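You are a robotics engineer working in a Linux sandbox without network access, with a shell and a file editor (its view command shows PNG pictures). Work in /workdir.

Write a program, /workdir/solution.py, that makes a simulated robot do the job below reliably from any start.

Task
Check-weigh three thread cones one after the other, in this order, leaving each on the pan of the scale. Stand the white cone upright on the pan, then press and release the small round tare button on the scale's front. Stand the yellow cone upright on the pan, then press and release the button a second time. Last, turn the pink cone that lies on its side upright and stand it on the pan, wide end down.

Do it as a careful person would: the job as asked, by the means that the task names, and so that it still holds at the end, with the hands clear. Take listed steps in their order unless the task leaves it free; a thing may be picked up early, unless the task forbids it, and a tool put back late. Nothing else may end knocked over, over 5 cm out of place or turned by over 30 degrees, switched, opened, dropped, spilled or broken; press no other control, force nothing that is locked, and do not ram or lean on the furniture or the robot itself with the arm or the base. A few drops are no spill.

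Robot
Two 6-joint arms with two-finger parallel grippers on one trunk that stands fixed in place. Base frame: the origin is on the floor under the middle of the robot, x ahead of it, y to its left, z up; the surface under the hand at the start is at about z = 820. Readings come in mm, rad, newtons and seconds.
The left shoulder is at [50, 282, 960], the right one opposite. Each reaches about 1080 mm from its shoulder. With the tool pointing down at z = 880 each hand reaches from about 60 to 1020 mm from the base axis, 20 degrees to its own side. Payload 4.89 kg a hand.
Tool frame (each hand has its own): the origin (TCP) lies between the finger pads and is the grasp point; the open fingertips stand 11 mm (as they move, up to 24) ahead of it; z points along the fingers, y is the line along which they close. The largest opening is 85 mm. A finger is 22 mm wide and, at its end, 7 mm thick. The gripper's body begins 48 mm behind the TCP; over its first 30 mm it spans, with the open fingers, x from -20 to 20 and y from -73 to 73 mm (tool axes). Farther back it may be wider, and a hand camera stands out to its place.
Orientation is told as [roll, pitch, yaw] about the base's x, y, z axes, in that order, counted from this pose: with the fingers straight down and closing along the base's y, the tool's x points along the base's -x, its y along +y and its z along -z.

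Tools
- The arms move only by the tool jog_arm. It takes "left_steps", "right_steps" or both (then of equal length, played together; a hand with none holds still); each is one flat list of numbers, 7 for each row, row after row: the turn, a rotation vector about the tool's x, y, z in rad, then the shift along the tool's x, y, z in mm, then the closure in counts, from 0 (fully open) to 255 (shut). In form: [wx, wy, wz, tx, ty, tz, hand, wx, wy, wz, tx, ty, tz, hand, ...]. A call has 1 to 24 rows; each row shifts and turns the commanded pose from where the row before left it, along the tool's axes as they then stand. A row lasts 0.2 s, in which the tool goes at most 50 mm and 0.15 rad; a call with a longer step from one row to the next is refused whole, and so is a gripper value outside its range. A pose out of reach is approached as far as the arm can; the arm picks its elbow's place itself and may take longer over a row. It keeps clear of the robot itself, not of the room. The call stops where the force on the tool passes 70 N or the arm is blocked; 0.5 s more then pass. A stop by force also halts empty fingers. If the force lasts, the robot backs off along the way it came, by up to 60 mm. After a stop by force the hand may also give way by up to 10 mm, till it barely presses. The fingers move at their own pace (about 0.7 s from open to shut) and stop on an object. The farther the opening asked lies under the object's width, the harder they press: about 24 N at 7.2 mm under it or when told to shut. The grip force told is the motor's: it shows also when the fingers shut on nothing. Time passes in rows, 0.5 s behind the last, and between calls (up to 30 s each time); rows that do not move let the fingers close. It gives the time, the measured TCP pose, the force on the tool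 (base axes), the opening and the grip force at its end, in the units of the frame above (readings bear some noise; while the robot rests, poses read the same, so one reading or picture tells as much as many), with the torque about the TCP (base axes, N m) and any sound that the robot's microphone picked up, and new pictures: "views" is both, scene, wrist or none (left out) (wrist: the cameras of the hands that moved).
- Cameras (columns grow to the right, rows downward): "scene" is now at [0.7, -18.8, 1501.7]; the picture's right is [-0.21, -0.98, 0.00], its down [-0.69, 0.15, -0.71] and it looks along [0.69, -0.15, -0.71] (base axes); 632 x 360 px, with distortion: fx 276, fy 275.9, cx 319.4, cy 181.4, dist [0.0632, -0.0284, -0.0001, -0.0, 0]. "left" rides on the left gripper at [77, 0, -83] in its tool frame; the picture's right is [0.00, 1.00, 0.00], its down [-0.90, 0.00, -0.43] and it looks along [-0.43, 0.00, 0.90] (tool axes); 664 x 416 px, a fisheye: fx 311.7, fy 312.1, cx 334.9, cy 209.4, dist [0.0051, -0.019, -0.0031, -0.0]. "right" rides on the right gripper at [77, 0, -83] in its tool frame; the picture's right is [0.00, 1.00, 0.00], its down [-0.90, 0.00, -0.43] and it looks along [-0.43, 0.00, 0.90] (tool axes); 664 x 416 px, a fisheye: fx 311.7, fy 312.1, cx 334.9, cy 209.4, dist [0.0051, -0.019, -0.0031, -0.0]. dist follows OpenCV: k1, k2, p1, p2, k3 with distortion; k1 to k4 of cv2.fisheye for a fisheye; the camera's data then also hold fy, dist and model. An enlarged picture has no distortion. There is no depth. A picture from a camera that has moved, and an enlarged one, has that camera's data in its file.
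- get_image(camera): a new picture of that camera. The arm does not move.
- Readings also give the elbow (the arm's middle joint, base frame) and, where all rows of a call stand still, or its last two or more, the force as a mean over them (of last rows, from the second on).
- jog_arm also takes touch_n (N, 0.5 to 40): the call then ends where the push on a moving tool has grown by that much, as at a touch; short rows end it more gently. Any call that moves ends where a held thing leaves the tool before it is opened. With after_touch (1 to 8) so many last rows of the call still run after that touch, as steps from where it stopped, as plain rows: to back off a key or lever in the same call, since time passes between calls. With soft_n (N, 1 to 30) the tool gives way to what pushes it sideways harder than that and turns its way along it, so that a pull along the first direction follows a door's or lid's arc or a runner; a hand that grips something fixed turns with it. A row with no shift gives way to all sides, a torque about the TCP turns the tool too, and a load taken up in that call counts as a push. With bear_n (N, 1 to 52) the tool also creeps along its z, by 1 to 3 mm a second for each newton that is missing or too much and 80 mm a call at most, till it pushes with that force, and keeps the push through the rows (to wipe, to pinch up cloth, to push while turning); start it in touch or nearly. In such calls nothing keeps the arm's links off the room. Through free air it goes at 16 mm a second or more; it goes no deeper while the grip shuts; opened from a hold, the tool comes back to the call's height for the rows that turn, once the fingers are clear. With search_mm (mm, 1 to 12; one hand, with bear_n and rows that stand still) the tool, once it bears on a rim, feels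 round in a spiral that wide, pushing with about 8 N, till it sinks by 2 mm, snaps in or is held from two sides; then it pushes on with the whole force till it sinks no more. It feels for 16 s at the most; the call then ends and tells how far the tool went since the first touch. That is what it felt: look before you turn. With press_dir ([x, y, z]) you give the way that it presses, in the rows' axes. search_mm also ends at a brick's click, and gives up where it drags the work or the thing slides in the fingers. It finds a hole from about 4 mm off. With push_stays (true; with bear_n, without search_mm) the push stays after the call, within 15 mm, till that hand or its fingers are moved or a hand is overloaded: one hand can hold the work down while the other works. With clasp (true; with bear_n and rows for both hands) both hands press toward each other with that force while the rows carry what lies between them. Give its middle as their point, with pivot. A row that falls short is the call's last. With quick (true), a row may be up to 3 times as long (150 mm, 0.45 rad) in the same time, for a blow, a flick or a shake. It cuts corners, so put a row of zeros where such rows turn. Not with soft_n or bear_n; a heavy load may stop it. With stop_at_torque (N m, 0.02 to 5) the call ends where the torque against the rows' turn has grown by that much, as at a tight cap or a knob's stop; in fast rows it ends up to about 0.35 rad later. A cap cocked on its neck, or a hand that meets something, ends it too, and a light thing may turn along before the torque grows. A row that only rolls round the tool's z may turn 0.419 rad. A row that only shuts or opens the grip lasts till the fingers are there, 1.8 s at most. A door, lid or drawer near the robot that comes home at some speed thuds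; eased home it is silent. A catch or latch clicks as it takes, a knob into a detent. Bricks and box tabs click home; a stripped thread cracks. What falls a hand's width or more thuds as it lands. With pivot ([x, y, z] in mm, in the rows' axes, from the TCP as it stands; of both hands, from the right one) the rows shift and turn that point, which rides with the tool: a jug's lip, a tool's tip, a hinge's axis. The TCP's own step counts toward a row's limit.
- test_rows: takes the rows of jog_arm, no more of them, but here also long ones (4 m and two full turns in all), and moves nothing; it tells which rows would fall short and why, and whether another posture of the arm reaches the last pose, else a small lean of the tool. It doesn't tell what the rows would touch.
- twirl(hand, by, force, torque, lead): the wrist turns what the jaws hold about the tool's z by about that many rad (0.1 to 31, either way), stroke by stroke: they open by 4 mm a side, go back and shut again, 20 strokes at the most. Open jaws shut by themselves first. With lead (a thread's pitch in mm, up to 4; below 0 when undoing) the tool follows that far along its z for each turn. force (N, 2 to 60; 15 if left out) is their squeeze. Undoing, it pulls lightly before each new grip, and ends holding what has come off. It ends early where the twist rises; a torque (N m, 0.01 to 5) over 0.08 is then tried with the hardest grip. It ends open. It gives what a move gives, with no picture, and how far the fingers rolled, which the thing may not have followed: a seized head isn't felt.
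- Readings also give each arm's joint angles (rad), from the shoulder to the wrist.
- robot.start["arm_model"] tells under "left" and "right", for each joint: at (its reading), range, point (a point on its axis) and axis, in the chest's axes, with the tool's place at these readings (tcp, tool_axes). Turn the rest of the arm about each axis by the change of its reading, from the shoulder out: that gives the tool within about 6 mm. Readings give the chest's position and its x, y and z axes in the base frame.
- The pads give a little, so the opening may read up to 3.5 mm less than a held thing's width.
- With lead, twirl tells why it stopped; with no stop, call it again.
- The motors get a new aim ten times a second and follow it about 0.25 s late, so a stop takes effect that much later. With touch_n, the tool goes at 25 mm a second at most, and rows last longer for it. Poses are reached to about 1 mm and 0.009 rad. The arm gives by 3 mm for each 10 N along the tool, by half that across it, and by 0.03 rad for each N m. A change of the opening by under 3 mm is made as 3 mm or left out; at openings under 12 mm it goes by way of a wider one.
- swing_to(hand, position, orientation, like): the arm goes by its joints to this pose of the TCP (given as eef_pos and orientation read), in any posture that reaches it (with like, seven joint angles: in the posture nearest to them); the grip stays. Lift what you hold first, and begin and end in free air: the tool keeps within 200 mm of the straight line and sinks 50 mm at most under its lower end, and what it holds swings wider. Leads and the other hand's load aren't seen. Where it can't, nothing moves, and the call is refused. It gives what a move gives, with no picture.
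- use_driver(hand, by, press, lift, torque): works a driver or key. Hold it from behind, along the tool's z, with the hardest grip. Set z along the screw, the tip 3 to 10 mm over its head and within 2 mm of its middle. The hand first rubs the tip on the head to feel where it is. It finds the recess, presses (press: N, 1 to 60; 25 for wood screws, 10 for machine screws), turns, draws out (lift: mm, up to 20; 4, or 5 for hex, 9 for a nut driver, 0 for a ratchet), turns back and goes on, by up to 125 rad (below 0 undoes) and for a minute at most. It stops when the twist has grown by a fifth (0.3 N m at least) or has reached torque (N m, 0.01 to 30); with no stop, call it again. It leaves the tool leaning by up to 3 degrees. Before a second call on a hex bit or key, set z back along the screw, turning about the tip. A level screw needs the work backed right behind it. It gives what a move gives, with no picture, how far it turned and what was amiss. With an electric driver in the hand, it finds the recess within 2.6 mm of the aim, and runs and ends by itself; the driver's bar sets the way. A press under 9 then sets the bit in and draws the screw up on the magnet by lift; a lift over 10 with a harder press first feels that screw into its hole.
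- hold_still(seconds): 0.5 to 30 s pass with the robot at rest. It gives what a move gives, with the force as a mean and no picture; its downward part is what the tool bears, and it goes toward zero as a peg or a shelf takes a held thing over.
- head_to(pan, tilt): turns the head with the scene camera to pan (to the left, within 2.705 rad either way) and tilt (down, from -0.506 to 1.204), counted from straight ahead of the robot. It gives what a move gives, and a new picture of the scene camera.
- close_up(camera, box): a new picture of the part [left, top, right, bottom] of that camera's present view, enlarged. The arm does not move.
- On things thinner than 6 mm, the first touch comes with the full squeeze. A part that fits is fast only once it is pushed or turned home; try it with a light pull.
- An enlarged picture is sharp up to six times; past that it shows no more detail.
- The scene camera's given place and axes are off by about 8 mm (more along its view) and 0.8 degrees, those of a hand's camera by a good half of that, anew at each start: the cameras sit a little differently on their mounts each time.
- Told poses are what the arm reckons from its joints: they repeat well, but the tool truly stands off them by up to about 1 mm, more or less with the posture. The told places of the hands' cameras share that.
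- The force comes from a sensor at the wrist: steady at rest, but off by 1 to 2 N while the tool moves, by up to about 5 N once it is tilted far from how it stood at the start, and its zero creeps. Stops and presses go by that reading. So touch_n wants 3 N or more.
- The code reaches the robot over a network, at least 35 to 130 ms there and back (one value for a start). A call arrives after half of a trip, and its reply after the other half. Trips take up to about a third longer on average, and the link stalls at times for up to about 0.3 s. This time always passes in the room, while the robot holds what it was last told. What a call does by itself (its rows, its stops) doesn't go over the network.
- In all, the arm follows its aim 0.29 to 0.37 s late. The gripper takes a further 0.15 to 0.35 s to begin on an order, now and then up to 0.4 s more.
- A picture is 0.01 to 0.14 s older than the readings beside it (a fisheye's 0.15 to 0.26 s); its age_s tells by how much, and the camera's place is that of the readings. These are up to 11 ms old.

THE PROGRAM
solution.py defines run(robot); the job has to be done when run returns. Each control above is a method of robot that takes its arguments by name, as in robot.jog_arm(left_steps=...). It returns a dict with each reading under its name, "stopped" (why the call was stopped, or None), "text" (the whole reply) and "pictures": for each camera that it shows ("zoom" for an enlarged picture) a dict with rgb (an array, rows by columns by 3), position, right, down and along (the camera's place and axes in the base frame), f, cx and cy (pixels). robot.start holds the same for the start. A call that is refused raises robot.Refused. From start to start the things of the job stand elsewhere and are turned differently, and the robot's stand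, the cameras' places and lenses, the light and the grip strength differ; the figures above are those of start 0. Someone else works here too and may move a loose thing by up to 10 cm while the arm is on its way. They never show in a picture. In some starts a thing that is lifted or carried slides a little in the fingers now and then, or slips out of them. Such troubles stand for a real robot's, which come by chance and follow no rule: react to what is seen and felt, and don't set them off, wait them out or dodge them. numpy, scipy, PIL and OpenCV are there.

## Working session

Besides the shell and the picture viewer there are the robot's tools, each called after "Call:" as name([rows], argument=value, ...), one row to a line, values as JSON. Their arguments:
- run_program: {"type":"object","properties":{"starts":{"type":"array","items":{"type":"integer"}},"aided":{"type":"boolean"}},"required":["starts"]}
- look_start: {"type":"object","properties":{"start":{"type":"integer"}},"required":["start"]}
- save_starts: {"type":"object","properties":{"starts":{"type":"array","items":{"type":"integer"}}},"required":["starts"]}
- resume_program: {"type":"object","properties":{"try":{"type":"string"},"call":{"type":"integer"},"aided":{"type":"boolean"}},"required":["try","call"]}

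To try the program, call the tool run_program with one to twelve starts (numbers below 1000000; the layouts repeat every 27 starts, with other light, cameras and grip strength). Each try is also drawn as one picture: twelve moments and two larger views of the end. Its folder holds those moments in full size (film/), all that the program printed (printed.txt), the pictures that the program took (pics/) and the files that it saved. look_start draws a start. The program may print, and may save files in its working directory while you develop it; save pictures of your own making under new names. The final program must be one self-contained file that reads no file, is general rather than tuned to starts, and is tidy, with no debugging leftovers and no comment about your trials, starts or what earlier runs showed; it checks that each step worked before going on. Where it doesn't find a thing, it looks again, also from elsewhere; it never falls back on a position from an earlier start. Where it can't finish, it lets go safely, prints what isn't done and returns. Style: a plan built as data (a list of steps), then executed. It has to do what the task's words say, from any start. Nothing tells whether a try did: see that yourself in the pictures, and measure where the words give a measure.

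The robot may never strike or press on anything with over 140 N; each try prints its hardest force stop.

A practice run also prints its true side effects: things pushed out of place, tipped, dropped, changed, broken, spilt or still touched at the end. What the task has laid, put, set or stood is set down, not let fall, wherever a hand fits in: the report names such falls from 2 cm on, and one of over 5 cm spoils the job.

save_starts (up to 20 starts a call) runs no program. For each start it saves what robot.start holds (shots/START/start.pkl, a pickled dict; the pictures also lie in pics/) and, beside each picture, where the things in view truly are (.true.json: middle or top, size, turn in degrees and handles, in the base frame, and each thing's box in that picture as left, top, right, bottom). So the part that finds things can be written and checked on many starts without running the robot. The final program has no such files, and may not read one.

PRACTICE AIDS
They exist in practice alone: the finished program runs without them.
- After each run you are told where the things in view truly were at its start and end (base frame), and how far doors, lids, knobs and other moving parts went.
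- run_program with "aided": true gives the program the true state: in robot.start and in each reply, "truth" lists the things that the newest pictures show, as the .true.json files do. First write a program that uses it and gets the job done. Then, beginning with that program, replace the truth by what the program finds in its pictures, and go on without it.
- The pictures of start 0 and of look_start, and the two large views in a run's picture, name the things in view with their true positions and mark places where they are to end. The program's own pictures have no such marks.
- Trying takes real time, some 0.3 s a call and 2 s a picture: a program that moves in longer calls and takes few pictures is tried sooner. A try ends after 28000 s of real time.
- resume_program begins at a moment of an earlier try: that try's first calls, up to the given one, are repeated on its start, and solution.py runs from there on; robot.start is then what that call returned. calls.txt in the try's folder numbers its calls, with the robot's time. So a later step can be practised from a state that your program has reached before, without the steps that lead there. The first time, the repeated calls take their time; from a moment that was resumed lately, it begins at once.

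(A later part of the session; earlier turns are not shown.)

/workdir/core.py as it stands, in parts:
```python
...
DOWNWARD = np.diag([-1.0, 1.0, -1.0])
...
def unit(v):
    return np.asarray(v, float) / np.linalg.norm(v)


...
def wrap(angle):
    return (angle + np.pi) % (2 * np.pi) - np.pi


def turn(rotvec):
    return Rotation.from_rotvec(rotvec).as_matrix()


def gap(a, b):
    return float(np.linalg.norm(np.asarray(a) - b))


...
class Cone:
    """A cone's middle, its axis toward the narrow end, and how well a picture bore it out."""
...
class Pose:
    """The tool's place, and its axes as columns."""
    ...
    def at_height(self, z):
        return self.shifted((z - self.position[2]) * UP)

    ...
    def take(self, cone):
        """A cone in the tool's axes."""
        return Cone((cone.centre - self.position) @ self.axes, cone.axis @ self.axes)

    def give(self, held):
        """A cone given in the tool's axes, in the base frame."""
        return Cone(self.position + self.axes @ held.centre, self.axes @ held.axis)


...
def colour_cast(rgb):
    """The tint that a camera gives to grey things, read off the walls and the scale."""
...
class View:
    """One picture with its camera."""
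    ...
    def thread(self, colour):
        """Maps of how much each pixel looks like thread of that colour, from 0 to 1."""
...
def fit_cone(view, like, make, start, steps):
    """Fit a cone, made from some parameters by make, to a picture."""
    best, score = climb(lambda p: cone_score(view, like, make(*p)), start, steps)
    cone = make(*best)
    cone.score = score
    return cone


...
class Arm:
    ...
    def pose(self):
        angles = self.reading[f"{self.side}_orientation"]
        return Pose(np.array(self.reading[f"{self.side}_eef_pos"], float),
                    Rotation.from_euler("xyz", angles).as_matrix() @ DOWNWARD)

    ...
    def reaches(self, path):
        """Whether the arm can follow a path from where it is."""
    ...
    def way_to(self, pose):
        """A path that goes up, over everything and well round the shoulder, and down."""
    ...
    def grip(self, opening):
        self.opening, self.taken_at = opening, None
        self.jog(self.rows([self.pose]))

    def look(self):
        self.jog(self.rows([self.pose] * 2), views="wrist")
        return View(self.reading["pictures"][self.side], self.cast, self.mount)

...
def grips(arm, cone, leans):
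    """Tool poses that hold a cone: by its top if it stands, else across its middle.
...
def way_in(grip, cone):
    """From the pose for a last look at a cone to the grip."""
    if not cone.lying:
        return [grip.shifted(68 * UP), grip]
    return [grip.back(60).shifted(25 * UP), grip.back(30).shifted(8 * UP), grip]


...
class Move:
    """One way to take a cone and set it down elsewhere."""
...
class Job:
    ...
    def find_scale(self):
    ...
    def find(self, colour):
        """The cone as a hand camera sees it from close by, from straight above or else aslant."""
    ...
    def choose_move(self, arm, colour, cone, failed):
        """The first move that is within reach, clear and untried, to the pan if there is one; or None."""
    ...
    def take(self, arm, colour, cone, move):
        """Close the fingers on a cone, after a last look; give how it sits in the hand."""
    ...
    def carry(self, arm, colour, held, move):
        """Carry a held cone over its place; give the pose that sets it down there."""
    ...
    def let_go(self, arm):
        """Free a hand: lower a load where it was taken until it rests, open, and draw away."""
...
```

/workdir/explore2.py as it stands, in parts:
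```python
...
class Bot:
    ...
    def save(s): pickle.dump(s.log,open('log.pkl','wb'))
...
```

```bash
cd /workdir && ls runs | tail -20; cat sl.sh pv.py src/dev_tail.py build.sh; sh sl.sh 016_start19 "second time" "wide end" | head -120
```

```text
013_start16
014_start17
014_start18
014_start19
014_start20
014_start21
014_start22
014_start23
014_start24
014_start25
014_start26
015_start17
016_start18
016_start19
016_start20
016_start21
016_start22
016_start23
016_start24
016_start25
# compact log view: sh sl.sh run from to
grep -v "^[0-9]* jog_arm.*\[\] $" runs/$1/dev.txt | sed 's/Cone(centre=array//g; s/axis=array//g; s/score=0.0//g; s/left hand out of reach, approached as far as the arm can//; s/(1 is at the shoulder)//g; s/jog_arm //; s/left hand would fall short//' | sed -n "/$2/,/$3/p" | cut -c1-${4:-190}
# python3 pv.py run call call ... : montage of the pictures taken in those calls
import sys, pickle, numpy as np
from PIL import Image, ImageDraw
st, log = pickle.load(open(f'runs/{sys.argv[1]}/log.pkl','rb'))
ims=[]
for c in sys.argv[2:]:
    for k,p in log[int(c)-1][2]['pictures'].items():
        im=Image.fromarray(np.asarray(p['rgb'],np.uint8)); im.thumbnail((664,416)); ImageDraw.Draw(im).text((4,4),c,fill=(255,255,0)); ims.append(im)
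cols=2; W=Image.new('RGB',(664*cols,416*((len(ims)+cols-1)//cols)))
for i,im in enumerate(ims): W.paste(im,(664*(i%cols),416*(i//cols)))
W.save('v.png')


# ---- dev harness
_run = run
def run(robot):
    import pickle, traceback, builtins
    log = []; out = open('dev.txt', 'w')
    g = globals()
    def say(*a): builtins.print(*a, file=out, flush=True)
    def both(*a):
        if not str(a[0]).startswith('done') or 'hands clear' in str(a[0]): builtins.print(*a)
        say('PRINT', *a)
    g['print'] = both
    np.set_printoptions(precision=2, suppress=True, linewidth=200)
    class P:
        start = robot.start; Refused = robot.Refused
        def __getattr__(s, n):
            def f(**k):
                r = getattr(robot, n)(**k); log.append((n, k, r))
                if n == 'test_rows':
                    if 'short' in r['text']: say(len(log), 'test', r['text'][:150])
                elif 'time_s' in r:
                    h = 'right' if 'right_steps' in k else 'left'
                    ex = [l for l in r['text'].split('\n') if 'reach' in l or 'heard' in l or 'stopped' in l]
                    say(len(log), n, r['time_s'], h[0], r[h + '_eef_pos'], r[h + '_orientation'], 'w', r[h + '_gripper_width'], 'F', r[h + '_contact_force'], list(r['pictures']), str(ex)[:150] if ex else '')
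                return r
            return f
    def trace(name, show):
        fn = g[name]
        def w(*a, **k):
            r = fn(*a, **k); say('   >', name, show(r, a)); return r
        g[name] = w
    if not g.get('_traced'):
        g['_traced'] = True
        trace('spot_cones', lambda r, a: (a[1], [(c.centre.round(1).tolist(), 'up' if c.upright else 'inv' if not c.lying else round(float(np.degrees(heading_of(c.axis)))), round(float(c.score), 2)) for c in r[:3]]))
        trace('spot_again', lambda r, a: (r.centre - a[2].centre, round(float(r.score), 2)))
        trace('spot_held', lambda r, a: (r, a[3]))
        trace('spot_scale', lambda r, a: r); trace('spot_display', lambda r, a: r); trace('shows_zero', lambda r, a: r)
        trace('fit_mount', lambda r, a: (r[0][:3], np.degrees(r[0][3:]), r[1], [s for _, s in a[0]]))
    try:
        (g.get('dev_run') or _run)(P())
    except Exception:
        say(traceback.format_exc()); both(traceback.format_exc()[-300:])
    finally:
        pickle.dump((robot.start, log), open('log.pkl', 'wb'))
cat src/p1_head.py src/p2_vision.py src/p3_arm.py src/p4_job.py > core.py
if [ "$1" = final ]; then cp core.py solution.py; else cat core.py src/dev_tail.py $2 > solution.py; fi
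python3 -c "import solution"
PRINT done: press and release the tare button a second time
97 159.5 l [405.1, -223.1, 1065.4] [-0.002, 0.002, -0.892] w 76.4 F [-0.1, 0.6, 0.4] ['left'] 
   > spot_cones ('pink', [([386.9, -220.0, 840.5], -114, 0.81), ([388.0, -217.6, 840.5], 72, 0.62), ([396.8, -202.8, 874.0], 'up', 0.42)])
101 165.1 l [372.1, -253.4, 921.8] [0.004, 0.625, -1.995] w 76.4 F [0.3, -2.0, 1.5] ['left'] 
   > spot_again (array([0.92, 1.44, 0.  ]), 0.79)
106 180.9 l [804.5, 211.6, 1012.8] [0.002, -1.012, -0.182] w 44.7 F [-3.1, -0.6, 1.1] ['left'] 
   > spot_held (None, ([-3.33, -0.  ,  6.23]), ([-0.85,  0.  , -0.52]), ))
107 185.8 l [804.0, 212.1, 970.3] [0.007, -1.022, -0.185] w 44.7 F [-3.3, -0.6, 3.0] [] ["stopped in row 20 (left hand): the force on the tool changed by as much as was asked; the commanded 
108 187.0 l [804.4, 212.1, 970.3] [0.005, -1.021, -0.185] w 44.7 F [-3.3, -0.2, 3.2] [] ["stopped in row 3 (left hand): the force on the tool changed by as much as was asked; the commanded p
113 194.8 l [811.0, 210.9, 1119.8] [0.003, -0.004, -0.105] w 61.6 F [-0.3, 0.6, 0.4] ['left'] 
   > spot_cones ('pink', [([843.8, 206.2, 945.5], -9, 0.73), ([841.8, 207.4, 945.5], 179, 0.54), ([834.3, 210.7, 979.0], 'up', 0.53)])
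116 197.7 l [843.7, 206.3, 1085.3] [0.001, 0.005, -0.096] w 61.6 F [0.0, 0.3, 0.7] ['left'] 
   > spot_cones ('pink', [([844.1, 205.3, 945.5], -9, 0.74), ([837.7, 205.9, 945.5], 171, 0.55), ([857.3, 205.6, 979.0], 'up', 0.46)])
119 test : row 16, 17, 18, 19 (row 16: joint 6 at its end ; short by 5.0 mm and 0.087 rad; another posture of t
123 201.0 l [841.5, 205.3, 1037.2] [-0.005, -0.077, -0.156] w 61.6 F [-0.5, 0.1, 0.6] ['left'] 
   > spot_again (array([1.33, 0.76, 0.  ]), 0.73)
127 216.0 l [421.4, 120.5, 847.6] [0.0, -0.075, -0.408] w 41.1 F [-0.5, 0.0, 1.1] [] ["stopped in row 15 (left hand): the force on the tool changed by as much as was asked; the commanded pos
132 222.0 l [420.6, 119.9, 1065.4] [0.004, -0.002, -0.41] w 61.9 F [-0.1, 0.3, 0.3] ['left'] 
   > spot_cones ('pink', [([419.5, 121.2, 840.5], -24, 0.8), ([416.4, 122.5, 840.5], 164, 0.6), ([404.2, 127.5, 874.0], 'up', 0.43)])
136 226.2 l [452.1, 106.6, 920.8] [-0.001, 0.627, -0.421] w 75.9 F [1.2, -0.7, -0.4] ['left'] 
   > spot_again (array([-2.84,  1.81,  0.  ]), 0.79)
141 240.6 l [805.1, 212.1, 1010.8] [0.0, -1.016, -0.181] w 43.7 F [-2.9, -0.7, 0.6] ['left'] 
   > spot_held (([-9.91,  0.  , 16.58]), ([-0.88,  0.  , -0.48]), ), ([-3.01,  0.  ,  6.34]), ([-0.85,  0.  , -0.53]), ))
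143 245.4 l [795.2, 213.4, 978.7] [0.0, -1.018, -0.179] w 43.7 F [-2.2, -1.0, 2.5] [] ["stopped in row 15 (left hand): the force on the tool changed by as much as was asked; the commanded po
148 253.0 l [802.8, 212.1, 1118.7] [0.003, 0.002, -0.096] w 62.4 F [0.1, -0.3, 0.4] ['left'] 
   > spot_cones ('pink', [([803.3, 213.0, 979.0], 'up', 0.78), ([817.7, 216.8, 945.5], 21, 0.34), ([799.9, 212.1, 979.0], 'inv', 0.33)])
PRINT done: stand the pink cone on the pan, wide end down
```

```bash
cd /workdir && sed -n '/^9[0-9] /,/^149 /p' runs/016_start19/dev.txt | cut -c1-170 | grep -v "^   >" | head -60; python3 pv.py 016_start19 101 106 113 141; grep -h -B1 "spot_held" runs/01[56]_*/dev.txt | cut -c1-150 | grep spot_held
```

```text
90 jog_arm 150.3 l [684.7, 59.9, 905.3] [0.002, -0.539, 0.017] w 0.0 F [-3.7, 0.1, 3.0] [] ['heard: click', "stopped in row 16 (left hand): the force on the tool changed 
91 jog_arm 151.7 l [629.3, 59.6, 996.4] [0.0, -0.532, 0.019] w 0.0 F [-1.4, -0.9, 1.5] [] 
92 hold_still 153.2 l [629.5, 59.3, 997.1] [0.002, -0.531, 0.019] w 0.0 F [-1.2, -0.6, 1.4] [] 
93 head_to 154.3 l [629.5, 59.3, 997.1] [0.002, -0.531, 0.019] w 0.0 F [-1.0, -0.6, 1.6] ['scene'] 
PRINT done: press and release the tare button a second time
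96 jog_arm 158.4 l [404.9, -223.3, 1065.4] [-0.002, 0.002, -0.892] w 76.4 F [-0.1, 0.8, 0.4] [] 
97 jog_arm 159.5 l [405.1, -223.1, 1065.4] [-0.002, 0.002, -0.892] w 76.4 F [-0.1, 0.6, 0.4] ['left'] 
100 jog_arm 163.9 l [372.0, -253.4, 921.7] [0.003, 0.627, -1.995] w 76.4 F [0.2, -2.1, 1.6] [] 
101 jog_arm 165.1 l [372.1, -253.4, 921.8] [0.004, 0.625, -1.995] w 76.4 F [0.3, -2.0, 1.5] ['left'] 
102 jog_arm 169.3 l [388.2, -219.8, 847.4] [0.004, 0.625, -1.995] w 76.4 F [-0.1, -2.6, 1.8] [] 
103 jog_arm 171.5 l [388.2, -219.8, 847.5] [0.004, 0.625, -1.995] w 43.2 F [-0.4, -2.8, 1.8] [] 
104 jog_arm 177.1 l [583.6, 145.4, 1012.1] [0.009, -0.775, -0.445] w 44.7 F [-2.9, 0.5, 0.4] [] 
105 jog_arm 179.8 l [804.6, 211.6, 1013.0] [0.0, -1.014, -0.18] w 44.7 F [-2.9, -0.6, 1.1] [] 
106 jog_arm 180.9 l [804.5, 211.6, 1012.8] [0.002, -1.012, -0.182] w 44.7 F [-3.1, -0.6, 1.1] ['left'] 
107 jog_arm 185.8 l [804.0, 212.1, 970.3] [0.007, -1.022, -0.185] w 44.7 F [-3.3, -0.6, 3.0] [] ["stopped in row 20 (left hand): the force on the tool changed by as much 
108 jog_arm 187.0 l [804.4, 212.1, 970.3] [0.005, -1.021, -0.185] w 44.7 F [-3.3, -0.2, 3.2] [] ["stopped in row 3 (left hand): the force on the tool changed by as much a
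109 jog_arm 188.5 l [804.4, 212.0, 970.3] [0.005, -1.021, -0.185] w 61.6 F [-2.9, -0.8, 2.3] [] 
110 jog_arm 190.3 l [733.2, 224.7, 1014.6] [0.0, -1.014, -0.18] w 61.6 F [-2.8, -0.6, 1.6] [] 
112 jog_arm 193.7 l [810.9, 210.8, 1119.7] [0.003, -0.002, -0.105] w 61.6 F [-0.2, 0.4, 0.2] [] 
113 jog_arm 194.8 l [811.0, 210.9, 1119.8] [0.003, -0.004, -0.105] w 61.6 F [-0.3, 0.6, 0.4] ['left'] 
115 jog_arm 196.6 l [843.7, 206.2, 1085.1] [0.0, 0.005, -0.096] w 61.6 F [-0.3, 0.2, 0.3] [] 
116 jog_arm 197.7 l [843.7, 206.3, 1085.3] [0.001, 0.005, -0.096] w 61.6 F [0.0, 0.3, 0.7] ['left'] 
119 test left hand would fall short: row 16, 17, 18, 19 (row 16: joint 6 at its end (1 is at the shoulder); short by 5.0 mm and 0.087 rad; another posture of t
122 jog_arm 199.9 l [841.5, 205.3, 1037.8] [-0.005, -0.077, -0.156] w 61.9 F [-0.3, 0.1, 0.5] [] 
123 jog_arm 201.0 l [841.5, 205.3, 1037.2] [-0.005, -0.077, -0.156] w 61.6 F [-0.5, 0.1, 0.6] ['left'] 
124 jog_arm 205.4 l [846.1, 206.1, 952.5] [0.002, -0.074, -0.155] w 61.6 F [-0.4, 0.3, 0.2] [] 
125 jog_arm 207.6 l [846.0, 206.0, 952.8] [0.002, -0.075, -0.155] w 41.1 F [-1.0, 0.3, 0.9] [] 
126 jog_arm 212.5 l [421.0, 122.3, 880.6] [-0.005, -0.068, -0.409] w 41.1 F [-0.2, 0.3, -0.2] [] 
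127 jog_arm 216.0 l [421.4, 120.5, 847.6] [0.0, -0.075, -0.408] w 41.1 F [-0.5, 0.0, 1.1] [] ["stopped in row 15 (left hand): the force on the tool changed by as much as 
128 jog_arm 217.4 l [421.4, 120.5, 847.6] [0.0, -0.075, -0.408] w 61.9 F [-0.3, 0.3, 0.7] [] 
129 jog_arm 218.9 l [421.4, 120.8, 911.5] [0.0, -0.075, -0.408] w 61.9 F [0.0, 0.3, -0.1] [] 
131 jog_arm 220.9 l [420.5, 119.9, 1065.4] [0.004, -0.002, -0.41] w 61.9 F [0.0, 0.2, 0.1] [] 
132 jog_arm 222.0 l [420.6, 119.9, 1065.4] [0.004, -0.002, -0.41] w 61.9 F [-0.1, 0.3, 0.3] ['left'] 
135 jog_arm 225.0 l [452.2, 106.5, 920.6] [-0.002, 0.628, -0.42] w 75.9 F [1.2, -0.7, -0.3] [] 
136 jog_arm 226.2 l [452.1, 106.6, 920.8] [-0.001, 0.627, -0.421] w 75.9 F [1.2, -0.7, -0.4] ['left'] 
137 jog_arm 230.4 l [417.6, 122.0, 847.3] [-0.002, 0.627, -0.429] w 75.9 F [1.4, -0.8, -0.6] [] 
138 jog_arm 232.6 l [417.6, 122.0, 847.4] [-0.002, 0.627, -0.429] w 43.7 F [1.2, -0.8, -0.4] [] 
139 jog_arm 238.1 l [726.4, 209.4, 1010.6] [0.0, -1.016, -0.179] w 43.7 F [-3.3, -0.7, 0.8] [] 
140 jog_arm 239.5 l [805.1, 211.8, 1010.9] [0.0, -1.016, -0.181] w 43.7 F [-3.1, -1.0, 0.7] [] 
141 jog_arm 240.6 l [805.1, 212.1, 1010.8] [0.0, -1.016, -0.181] w 43.7 F [-2.9, -0.7, 0.6] ['left'] 
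142 jog_arm 241.8 l [795.4, 213.6, 1011.5] [0.0, -1.016, -0.181] w 43.7 F [-2.3, -0.5, 1.0] [] 
143 jog_arm 245.4 l [795.2, 213.4, 978.7] [0.0, -1.018, -0.179] w 43.7 F [-2.2, -1.0, 2.5] [] ["stopped in row 15 (left hand): the force on the tool changed by as much as
144 jog_arm 246.8 l [795.2, 213.4, 978.7] [0.0, -1.018, -0.179] w 62.4 F [-2.8, -1.0, 2.0] [] 
145 jog_arm 248.5 l [723.4, 226.5, 1023.4] [0.0, -1.018, -0.179] w 62.4 F [-2.9, -0.8, 1.6] [] 
147 jog_arm 251.9 l [802.3, 212.2, 1118.8] [0.005, 0.002, -0.096] w 62.4 F [-0.3, -0.1, 0.4] [] 
148 jog_arm 253.0 l [802.8, 212.1, 1118.7] [0.003, 0.002, -0.096] w 62.4 F [0.1, -0.3, 0.4] ['left'] 
PRINT done: stand the pink cone on the pan, wide end down
149 test left hand would fall short: row 3, 4 (row 3: joint 3 at its end (1 is at the shoulder); short by 33.0 mm and 0.035 rad; no clear posture reaches the l
   > spot_held (Cone(centre=array([ 2.97,  0.  , 16.97]), axis=array([-0.01,  0.  , -1.  ]), score=0.0), Cone(centre=array([ 0.17,  0.  , 22.3 ]), axi
   > spot_held (Cone(centre=array([ 1.08, -0.  , 16.28]), axis=array([ 0.02, -0.  , -1.  ]), score=0.0), Cone(centre=array([-0.31,  0.  , 21.7 ]), axi
   > spot_held (Cone(centre=array([ 0.64, -0.  ,  6.53]), axis=array([-0.86, -0.  , -0.52]), score=0.0), Cone(centre=array([-3.05, -0.  ,  6.43]), axi
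   > spot_held (Cone(centre=array([-0.1 ,  0.  , 24.57]), axis=array([-0.04, -0.  , -1.  ]), score=0.0), Cone(centre=array([-0.11,  0.  , 22.1 ]), axi
   > spot_held (Cone(centre=array([-1.23, -0.  , 22.89]), axis=array([ 0.03, -0.  , -1.  ]), score=0.0), Cone(centre=array([-0.19, -0.  , 21.8 ]), axi
   > spot_held (Cone(centre=array([-4.86,  0.  , 10.78]), axis=array([-0.86,  0.  , -0.51]), score=0.0), Cone(centre=array([-3.24,  0.  ,  6.54]), axi
   > spot_held (Cone(centre=array([-0.16, -0.  , 29.92]), axis=array([-0.01,  0.  , -1.  ]), score=0.0), Cone(centre=array([ 0.16, -0.  , 22.4 ]), axi
   > spot_held (Cone(centre=array([-3.84, -0.  , 27.87]), axis=array([ 0.03, -0.  , -1.  ]), score=0.0), Cone(centre=array([ 0.13, -0.  , 22.4 ]), axi
   > spot_held (None, Cone(centre=array([-3.33, -0.  ,  6.23]), axis=array([-0.85,  0.  , -0.52]), score=0.0))
   > spot_held (Cone(centre=array([-9.91,  0.  , 16.58]), axis=array([-0.88,  0.  , -0.48]), score=0.0), Cone(centre=array([-3.01,  0.  ,  6.34]), axi
   > spot_held (Cone(centre=array([ 2.84, -0.  , 15.8 ]), axis=array([-0.01, -0.  , -1.  ]), score=0.0), Cone(centre=array([-0.12, -0.  , 22.4 ]), axi
   > spot_held (Cone(centre=array([ 1.34,  0.  , 15.37]), axis=array([ 0.03, -0.  , -1.  ]), score=0.0), Cone(centre=array([ 0.13, -0.  , 22.1 ]), axi
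   > spot_held (Cone(centre=array([-1.91, -0.  ,  2.13]), axis=array([-0.87, -0.  , -0.5 ]), score=0.0), Cone(centre=array([-3.57,  0.  ,  6.05]), axi
   > spot_held (Cone(centre=array([-2.8 , -0.  , 30.83]), axis=array([-0.03,  0.  , -1.  ]), score=0.0), Cone(centre=array([-0.11, -0.  , 22.6 ]), axi
   > spot_held (Cone(centre=array([-5.13, -0.  , 32.48]), axis=array([ 0.,  0., -1.]), score=0.0), Cone(centre=array([-0.06, -0.  , 22.6 ]), axis=arra
   > spot_held (Cone(centre=array([-12.15,   0.  ,  19.23]), axis=array([-0.87, -0.  , -0.49]), score=0.0), Cone(centre=array([-3.38,  0.  ,  6.94]), 
   > spot_held (Cone(centre=array([-0.06,  0.  , 25.34]), axis=array([-0.04, -0.  , -1.  ]), score=0.0), Cone(centre=array([ 0.41,  0.  , 22.3 ]), axi
   > spot_held (Cone(centre=array([-2.28,  0.  , 25.32]), axis=array([ 0.02,  0.  , -1.  ]), score=0.0), Cone(centre=array([ 0.49, -0.  , 21.8 ]), axi
   > spot_held (Cone(centre=array([-4.43,  0.  , 14.42]), axis=array([-0.85, -0.  , -0.53]), score=0.0), Cone(centre=array([-3.03,  0.  ,  6.33]), axi
   > spot_held (None, Cone(centre=array([ 0.46,  0.  , 22.3 ]), axis=array([ 0.,  0., -1.]), score=0.0))
   > spot_held (Cone(centre=array([-3.42,  0.  , 26.76]), axis=array([ 0.02, -0.  , -1.  ]), score=0.0), Cone(centre=array([-0.07,  0.  , 22.2 ]), axi
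   > spot_held (Cone(centre=array([-6.09, -0.  , 13.62]), axis=array([-0.85, -0.  , -0.53]), score=0.0), Cone(centre=array([-3.2 ,  0.  ,  5.71]), axi
   > spot_held (Cone(centre=array([ 2.47, -0.  , 20.19]), axis=array([ 0.01, -0.  , -1.  ]), score=0.0), Cone(centre=array([ 0.29,  0.  , 22.2 ]), axi
   > spot_held (Cone(centre=array([ 0.57, -0.  , 20.77]), axis=array([ 0.04, -0.  , -1.  ]), score=0.0), Cone(centre=array([ 0.42, -0.  , 22.3 ]), axi
   > spot_held (Cone(centre=array([-5.  ,  0.  , 10.73]), axis=array([-0.88, -0.  , -0.48]), score=0.0), Cone(centre=array([-2.87,  0.  ,  6.81]), axi
   > spot_held (Cone(centre=array([ 2.46, -0.  , 16.74]), axis=array([-0.02,  0.  , -1.  ]), score=0.0), Cone(centre=array([ 0.46,  0.  , 21.8 ]), axi
   > spot_held (Cone(centre=array([ 2.06, -0.  , 16.13]), axis=array([ 0.03,  0.  , -1.  ]), score=0.0), Cone(centre=array([ 0.35, -0.  , 22.  ]), axi
   > spot_held (Cone(centre=array([ 2.2 , -0.  ,  8.31]), axis=array([-0.87,  0.  , -0.5 ]), score=0.0), Cone(centre=array([-3.31,  0.  ,  6.86]), axi
```

View /workdir/v.png

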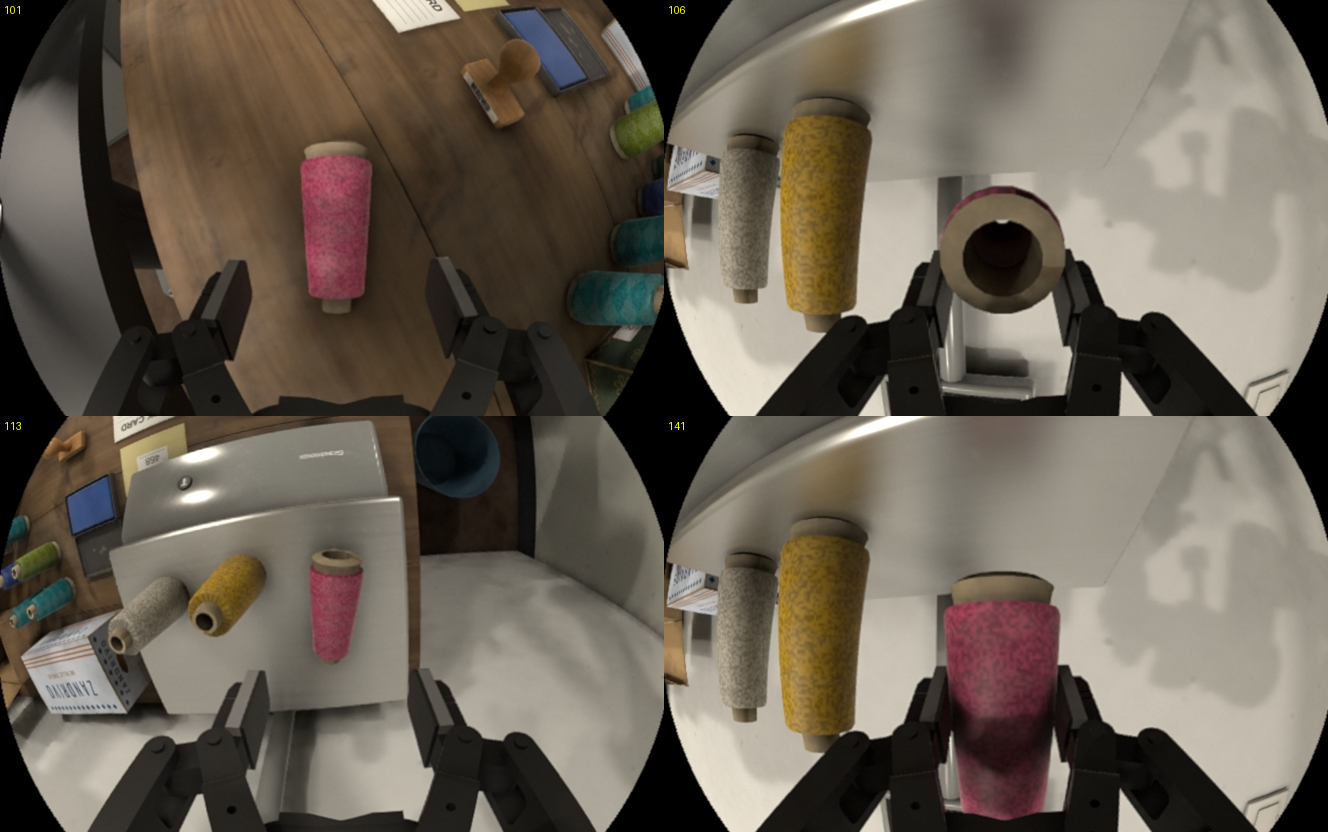

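```bash
cd /workdir && grep -H -B1 "spot_held (None" runs/*/dev.txt | cut -c1-170; cat ed.py t5.py; cat e_drop.py
```

```text
runs/016_start19/dev.txt-106 jog_arm 180.9 l [804.5, 211.6, 1012.8] [0.002, -1.012, -0.182] w 44.7 F [-3.1, -0.6, 1.1] ['left'] 
runs/016_start19/dev.txt:   > spot_held (None, Cone(centre=array([-3.33, -0.  ,  6.23]), axis=array([-0.85,  0.  , -0.52]), score=0.0))
--
runs/016_start23/dev.txt-34 jog_arm 57.9 l [809.7, 35.5, 1033.4] [-0.002, -0.002, -0.192] w 40.2 F [0.3, -0.2, -0.7] ['left'] 
runs/016_start23/dev.txt:   > spot_held (None, Cone(centre=array([ 0.46,  0.  , 22.3 ]), axis=array([ 0.,  0., -1.]), score=0.0))
def sub(f, a, b):
    f='src/'+f; s=open(f).read(); assert s.count(a)==1,(f,a,s.count(a)); open(f,'w').write(s.replace(a,b))
H,V,A,J='p1_head.py','p2_vision.py','p3_arm.py','p4_job.py'
# replay spot_cones on logged hand pictures with the present code
import sys, re, pickle, numpy as np, time
from core import *
from multiprocessing import Pool
def do(run):
    st, log = pickle.load(open(f'runs/{run}/log.pkl','rb'))
    cast = colour_cast(st['pictures']['left']['rgb']); mount=np.zeros(6); out=[]
    call=None
    for l in open(f'runs/{run}/dev.txt'):
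        if l[0].isdigit(): call=int(l.split()[0])
        if 'fit_mount' in l:
            a=[np.array(eval(x)) for x in re.findall(r'array\((\[.*?\])\)', l)]
            mount=np.r_[a[0], np.radians(a[1])]; 
        m=re.search(r'spot_scale Scale\(pan=array\((\[.*?\])\)', l)
        if m: scale=Scale(np.array(eval(m[1])),0.0)
        m=re.search(r"spot_cones (.*)", l)
        if m and 'left' in log[call-1][2]['pictures']:
            col, old = eval(m[1]); p=log[call-1][2]['pictures']['left']; v=View(p,cast,mount)
            tcp=np.array(log[call-1][2]['left_eef_pos'])
            if tcp[2]<1040: continue
            r=spot_cones(v,col,scale,tcp,240)
            if not r: continue
            b=r[0]; kind=lambda c:'up' if c.upright else 'inv' if not c.lying else 'lie'
            same={}
            for c in r:
                if gap(c.centre[:2],b.centre[:2])<50: same.setdefault(kind(c) if not (c.lying and b.lying and c.axis@b.axis<0) else 'rev',round(float(c.score),2))
            far=[c for c in r if gap(c.centre[:2],b.centre[:2])>=50][:1]
            out.append(f"{run} {call} {col[0]} {b.centre.round().astype(int).tolist()} {same} far {[(kind(c),round(float(c.score),2)) for c in far]}")
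    return out
if __name__=='__main__':
    with Pool(4) as P:
        for o in P.map(do, sys.argv[1:]): print('\n'.join(o))

# test: the first carry of each cone is cut short: white and yellow are turned over or laid down, pink is dropped
def dev_run(robot):
    seed = int(robot.start['left_eef_pos'][0] * 10) % 1000
    rng = np.random.default_rng(seed)
    orig = Job.carry; done = set()
    def carry(self, arm, colour, held, move):
        if colour in done or move.target.lying: return orig(self, arm, colour, held, move)
        if colour == 'pink':
            done.add(colour)
            place = self.free_places[-1] + [rng.uniform(-20, 30), rng.uniform(-60, 0), 0]
            # stand it on its narrow end: needs a grip that leans the other way, so roll a level tool
            return orig(self, arm, colour, held, move)
        return orig(self, arm, colour, held, move)
    job = Job(robot); job.find_scale(); arm = job.left
    colour = ['white', 'yellow'][seed % 2]
    def put(cone, grip, target, heading):
        move = Move(grip, [], None, target)
        held = job.take(arm, colour, cone, move); globals()['SEEN'] = 0.58
        p = putting(held, target, heading)
        z = max(grip.position[2], p.position[2]) + 70
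        arm.move(arm.pose.at_height(z), p.at_height(z), p.shifted(30 * UP), step=25)
        job.set_down(arm, p); arm.grip(OPEN); arm.move(arm.pose.shifted(70 * UP))
    for _ in range(5):
        try:
            c = job.find(colour)
            if c.upright:
                yaw = arm.ahead(c.centre)
                t = lying_cone(BENCH_Z, *c.centre[:2], yaw + np.pi)
                t = lying_cone(BENCH_Z, *c.centre[:2], yaw)
                put(c, Pose(c.at(68) - 7 * level(yaw), tool_axes(yaw, 0.75)), t, yaw)
            elif c.lying:
                yaw = heading_of(c.axis)
                g = [g for g in grips(arm, c, [-0.65]) if g.axes[:, 1] @ level(arm.ahead(c.centre) + np.pi / 2) > 0][0]
                globals()['SEEN'] = 0.15; held = g.take(c); t = Cone(np.r_[c.centre[:2], BENCH_Z + 54], -UP)
                put(c, g, t, heading_of(g.axes[:, 1]) - np.pi / 2 + (np.pi if g.axes[:, 2] @ level(arm.ahead(c.centre)) > 0 else 0))
            else:
                print('inverted', colour, c); break
        except Mishap as m:
            print('setup', m); job.let_go(arm)
    globals()['SEEN'] = 0.58; job.cones.pop(colour)
    for step, a, words in PLAN[1:]:
        getattr(job, step)(*a); print('done', words[:20])
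```

```bash
cd /workdir && cat > t6.py <<'EOF'
# collect the logged held pictures: (run, call, colour, picture, cast, mount, pose, held)
import re, glob, pickle, numpy as np
from core import *
out=[]
for f in sorted(glob.glob('runs/*/dev.txt')):
    run=f.split('/')[1]
    txt=open(f).read()
    if 'spot_held' not in txt: continue
    try: st, log = pickle.load(open(f'runs/{run}/log.pkl','rb'))
    except Exception: continue
    mount=np.zeros(6); col=None
    for l in txt.split('\n'):
        if l[:1].isdigit(): call=int(l.split()[0])
        if 'fit_mount' in l:
            a=[np.array(eval(x)) for x in re.findall(r'array\((\[.*?\])\)', l)]
            mount=np.r_[a[0], np.radians(a[1])]
        m=re.search(r"spot_cones \('(\w+)'", l)
        if m: col=m[1]
        if 'spot_held' in l and 'left' in log[call-1][2]['pictures']:
            a=[np.array(eval(x)) for x in re.findall(r'array\((\[.*?\])\)', l)]
            if len(a)<2: continue
            r=log[call-1][2]
            out.append((run,call,col,r['pictures']['left'],colour_cast(st['pictures']['left']['rgb']),mount,
                np.array(r['left_eef_pos']),Rotation.from_euler('xyz',r['left_orientation']).as_matrix()@DOWNWARD,a[-2],unit(a[-1])))
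pickle.dump(out,open('held.pkl','wb')); print(len(out))
EOF
python3 t6.py; python3 - <<'EOF'
import pickle, numpy as np
from core import *
from PIL import Image
D=pickle.load(open('held.pkl','rb'))
W=[d for d in D if d[2]=='white']
print(len(W))
ims=[]
for d in [x for x in W if x[0]=='016_start23']+W[-6:-1]:
    v=View(d[3],d[4],d[5]); a,b=v.thread('white')
    im=np.hstack([d[3]['rgb'][100:,200:470], np.dstack([a,b,b*0])[100:,200:470]*255]).astype(np.uint8); ims.append(im)
Image.fromarray(np.vstack([np.hstack(ims[i:i+2]) for i in (0,2,4)])).save('v.png')
EOF
```

```text
65
22
```

View /workdir/v.png

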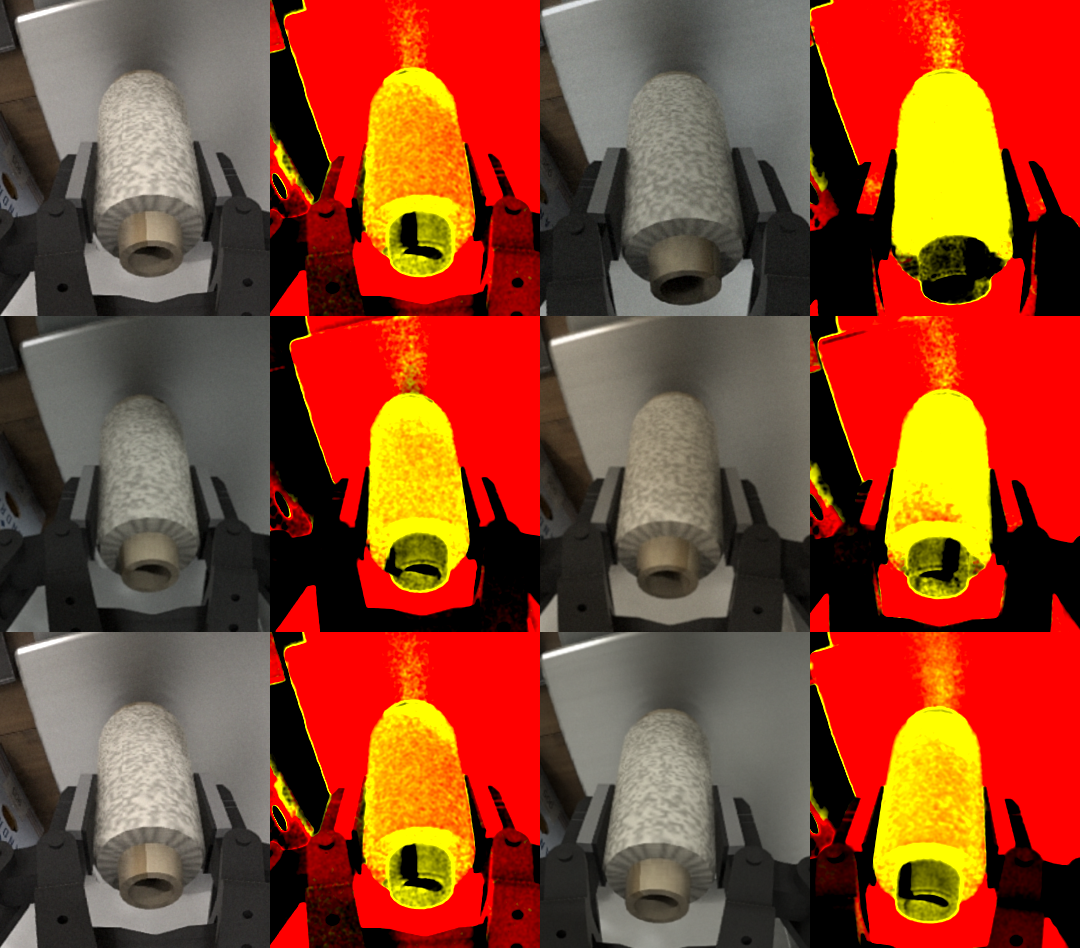

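```bash
cd /workdir && cat > e_swing.py <<'EOF'

# data: the pink cone held at known pivot angles, seen over the pan
def dev_run(robot):
    import pickle
    job = Job(robot); job.find_scale(); arm = job.left
    data = []
    for lean in (0.7, 0.5, 0.25, 0.0, -0.2, -0.4, -0.55, -0.65):
        for _ in range(3):
            try:
                c = job.find('pink')
                move = job.choose_move(arm, 'pink', c, [])
                g = min(grips(arm, c, [lean]), key=lambda g: gap(g.axes[:, 1], move.grip.axes[:, 1]))
                if not arm.reaches(arm.way_to(way_in(g, c)[0]) + way_in(g, c)): print('unreachable', lean); break
                globals()['SEEN'] = 0.1
                held = job.take(arm, 'pink', c, Move(g, [], None, None)); globals()['SEEN'] = 0.58
                nominal = move.grip.take(c)
                arm.move(arm.pose.at_height(1020), *move.carry[1:], step=30)
                v = arm.look()
                data.append((lean, v.data, arm.cast, arm.mount, arm.pose.position, arm.pose.axes, held.centre, held.axis, nominal.centre, nominal.axis))
                arm.move(*move.carry[1:][::-1], step=30)
                job.let_go(arm)
                break
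            except Mishap as m:
                print('setup', m); job.let_go(arm)
    pickle.dump(data, open('swing.pkl', 'wb'))
EOF
sh build.sh dev e_swing.py
```

```text
(no output)
```

Call:
run_program(starts=[18])

```text
start 18: the program ran to its end; ended at 458 s after 191 calls; force stops 0; side effects: none; picture: runs/017_start18/film.png
truly, at the start (base frame, mm): thread cone middle [405.0, 106.0, 874.0], turned -159.0 degrees; shop scale pan top [860.0, 120.0, 925.0], turned -90.0 degrees; shop scale tare button middle [696.0, 60.0, 884.0], slid to -0.0 (shut 0.0, open 2.0); thread cone middle [417.0, -29.0, 874.0], turned 88.0 degrees; thread cone middle [387.0, -219.0, 840.0], turned 180.0 degrees; rubber stamp middle [560.0, -170.0, 859.0], turned -90.0 degrees; spent cardboard core middle [560.0, 250.0, 874.0], turned 180.0 degrees; thread cone middle [560.0, -370.0, 874.0], turned -180.0 degrees; thread cone middle [720.0, -270.0, 874.0], turned 70.0 degrees; ink pad middle [710.0, -140.0, 828.0], turned -90.0 degrees; thread cone middle [640.0, -360.0, 874.0], turned -130.0 degrees; index card middle [555.0, -15.0, 821.0], turned -90.0 degrees; fresh shade label middle [645.0, -15.0, 822.0], turned -90.0 degrees; label backing card middle [645.0, -15.0, 821.0], turned -180.0 degrees; thread cone middle [720.0, -350.0, 874.0], turned -80.0 degrees; nail brush middle [570.0, 140.0, 837.0], turned -90.0 degrees
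truly, at the end (base frame, mm): thread cone middle [405.0, 106.0, 874.0], turned -159.0 degrees; shop scale pan top [860.0, 120.0, 925.0], turned -90.0 degrees; shop scale tare button middle [696.0, 60.0, 884.0], slid to -0.0 (shut 0.0, open 2.0); thread cone middle [417.0, -29.0, 874.0], turned 88.0 degrees; thread cone middle [389.0, -217.0, 840.0], turned 180.0 degrees; rubber stamp middle [560.0, -170.0, 859.0], turned -90.0 degrees; thread cone middle [560.0, -370.0, 874.0], turned -180.0 degrees; index card middle [555.0, -15.0, 821.0], turned -90.0 degrees; thread cone middle [640.0, -360.0, 874.0], turned -130.0 degrees; thread cone middle [584.0, -460.0, 877.0], turned -142.0 degrees; thread cone middle [720.0, -270.0, 874.0], turned 70.0 degrees; ink pad middle [710.0, -140.0, 828.0], turned -90.0 degrees; fresh shade label middle [645.0, -15.0, 822.0], turned -90.0 degrees; label backing card middle [645.0, -15.0, 821.0], turned -180.0 degrees; thread cone middle [635.0, -459.0, 877.0], turned -179.0 degrees; thread cone middle [720.0, -350.0, 874.0], turned -80.0 degrees
truly, parts that move: shop scale tare button slides from 0 (shut) to 2 (open) mm: -0 at the start, -0 to -0 on the way, -0 at the end; supplies drawer slides from 0 (shut) to 320 (open) mm: 0 at the start, 0 to 0 on the way, 0 at the end; sample drawer slides from 0 (shut) to 320 (open) mm: 0 at the start, 0 to 0 on the way, 0 at the end
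```

```bash
cd /workdir && cat > t7.py <<'EOF'
import pickle, numpy as np, sys
from core import *
from PIL import Image, ImageDraw
D=pickle.load(open('runs/017_start18/swing.pkl','rb'))
ims=[]
ang=lambda a: np.arctan2(a[0],a[2])
for lean,p,cast,mount,pos,axes,hc,ha,nc,na in D:
    v=View(p,cast,mount); pose=Pose(pos,axes); held=Cone(nc,na)
    def make(x,z,s): return pose.give(Cone(np.array([x,0.,z]), turn([0,s,0])@held.axis))
    like=v.thread('pink')[0]
    fits=[fit_cone(v,like,make,[nc[0],nc[2],s],[5,5,.1]) for s in np.linspace(-1.6,1.6,9)]
    print(lean,'true',round(wrap(ang(ha)-ang(na)),2),hc.round(),[(round(wrap(ang(pose.take(f).axis)-ang(na)),2),round(f.score,2),pose.take(f).centre[[0,2]].round().astype(int).tolist()) for f in sorted(fits,key=lambda f:-f.score)[:4]])
    im=Image.fromarray(p['rgb'][:,170:500]); ImageDraw.Draw(im).text((3,3),str(lean),fill=(255,0,0)); ims.append(np.array(im))
while len(ims)<8: ims.append(ims[0]*0)
Image.fromarray(np.vstack([np.hstack(ims[:4]),np.hstack(ims[4:8])])).save('v.png')
EOF
python3 t7.py | sed 's/np.float64//g'
```

```text
0.7 true -0.0 [-4.  0.  7.] [((-0.02), (0.85), [-6, 11]), ((-0.02), (0.85), [-6, 11]), ((-0.02), (0.85), [-6, 11]), ((-0.02), (0.85), [-6, 11])]
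0.5 true 0.2 [-1. -0.  7.] [((0.21), (0.88), [-2, 11]), ((0.21), (0.88), [-2, 11]), ((0.21), (0.88), [-2, 11]), ((0.2), (0.88), [-3, 11])]
0.25 true 0.45 [-1.  0.  6.] [((0.44), (0.87), [-4, 11]), ((0.45), (0.87), [-4, 11]), ((0.44), (0.87), [-4, 11]), ((0.44), (0.87), [-4, 11])]
0.0 true 0.71 [ 2. -0.  7.] [((0.72), (0.82), [1, 10]), ((0.73), (0.82), [1, 10]), ((0.72), (0.82), [1, 10]), ((0.72), (0.82), [1, 10])]
-0.2 true 0.9 [3. 0. 6.] [((0.89), (0.71), [-1, 10]), ((0.9), (0.71), [0, 10]), ((0.89), (0.71), [-1, 10]), ((2.01), (0.41), [-7, 17])]
-0.4 true 1.1 [4. 0. 5.] [((-1.29), (0.41), [-329, 326]), ((-1.51), (0.39), [-208, 197]), ((0.95), (0.32), [-6, 5]), ((0.98), (0.32), [-6, 6])]
-0.55 true 1.25 [4. 0. 5.] [((0.49), (0.49), [-1727, 1439]), ((1.01), (0.09), [-82, 61]), ((-1.87), (0.09), [-87, 39]), ((0.93), (0.09), [-20, 2])]
-0.65 true 1.35 [6. 0. 5.] [((-1.66), (0.0), [-24, 52]), ((-1.59), (0.0), [-19, 54]), ((2.07), (0.0), [-26, 90]), ((0.96), (0.0), [-6, 35])]
```

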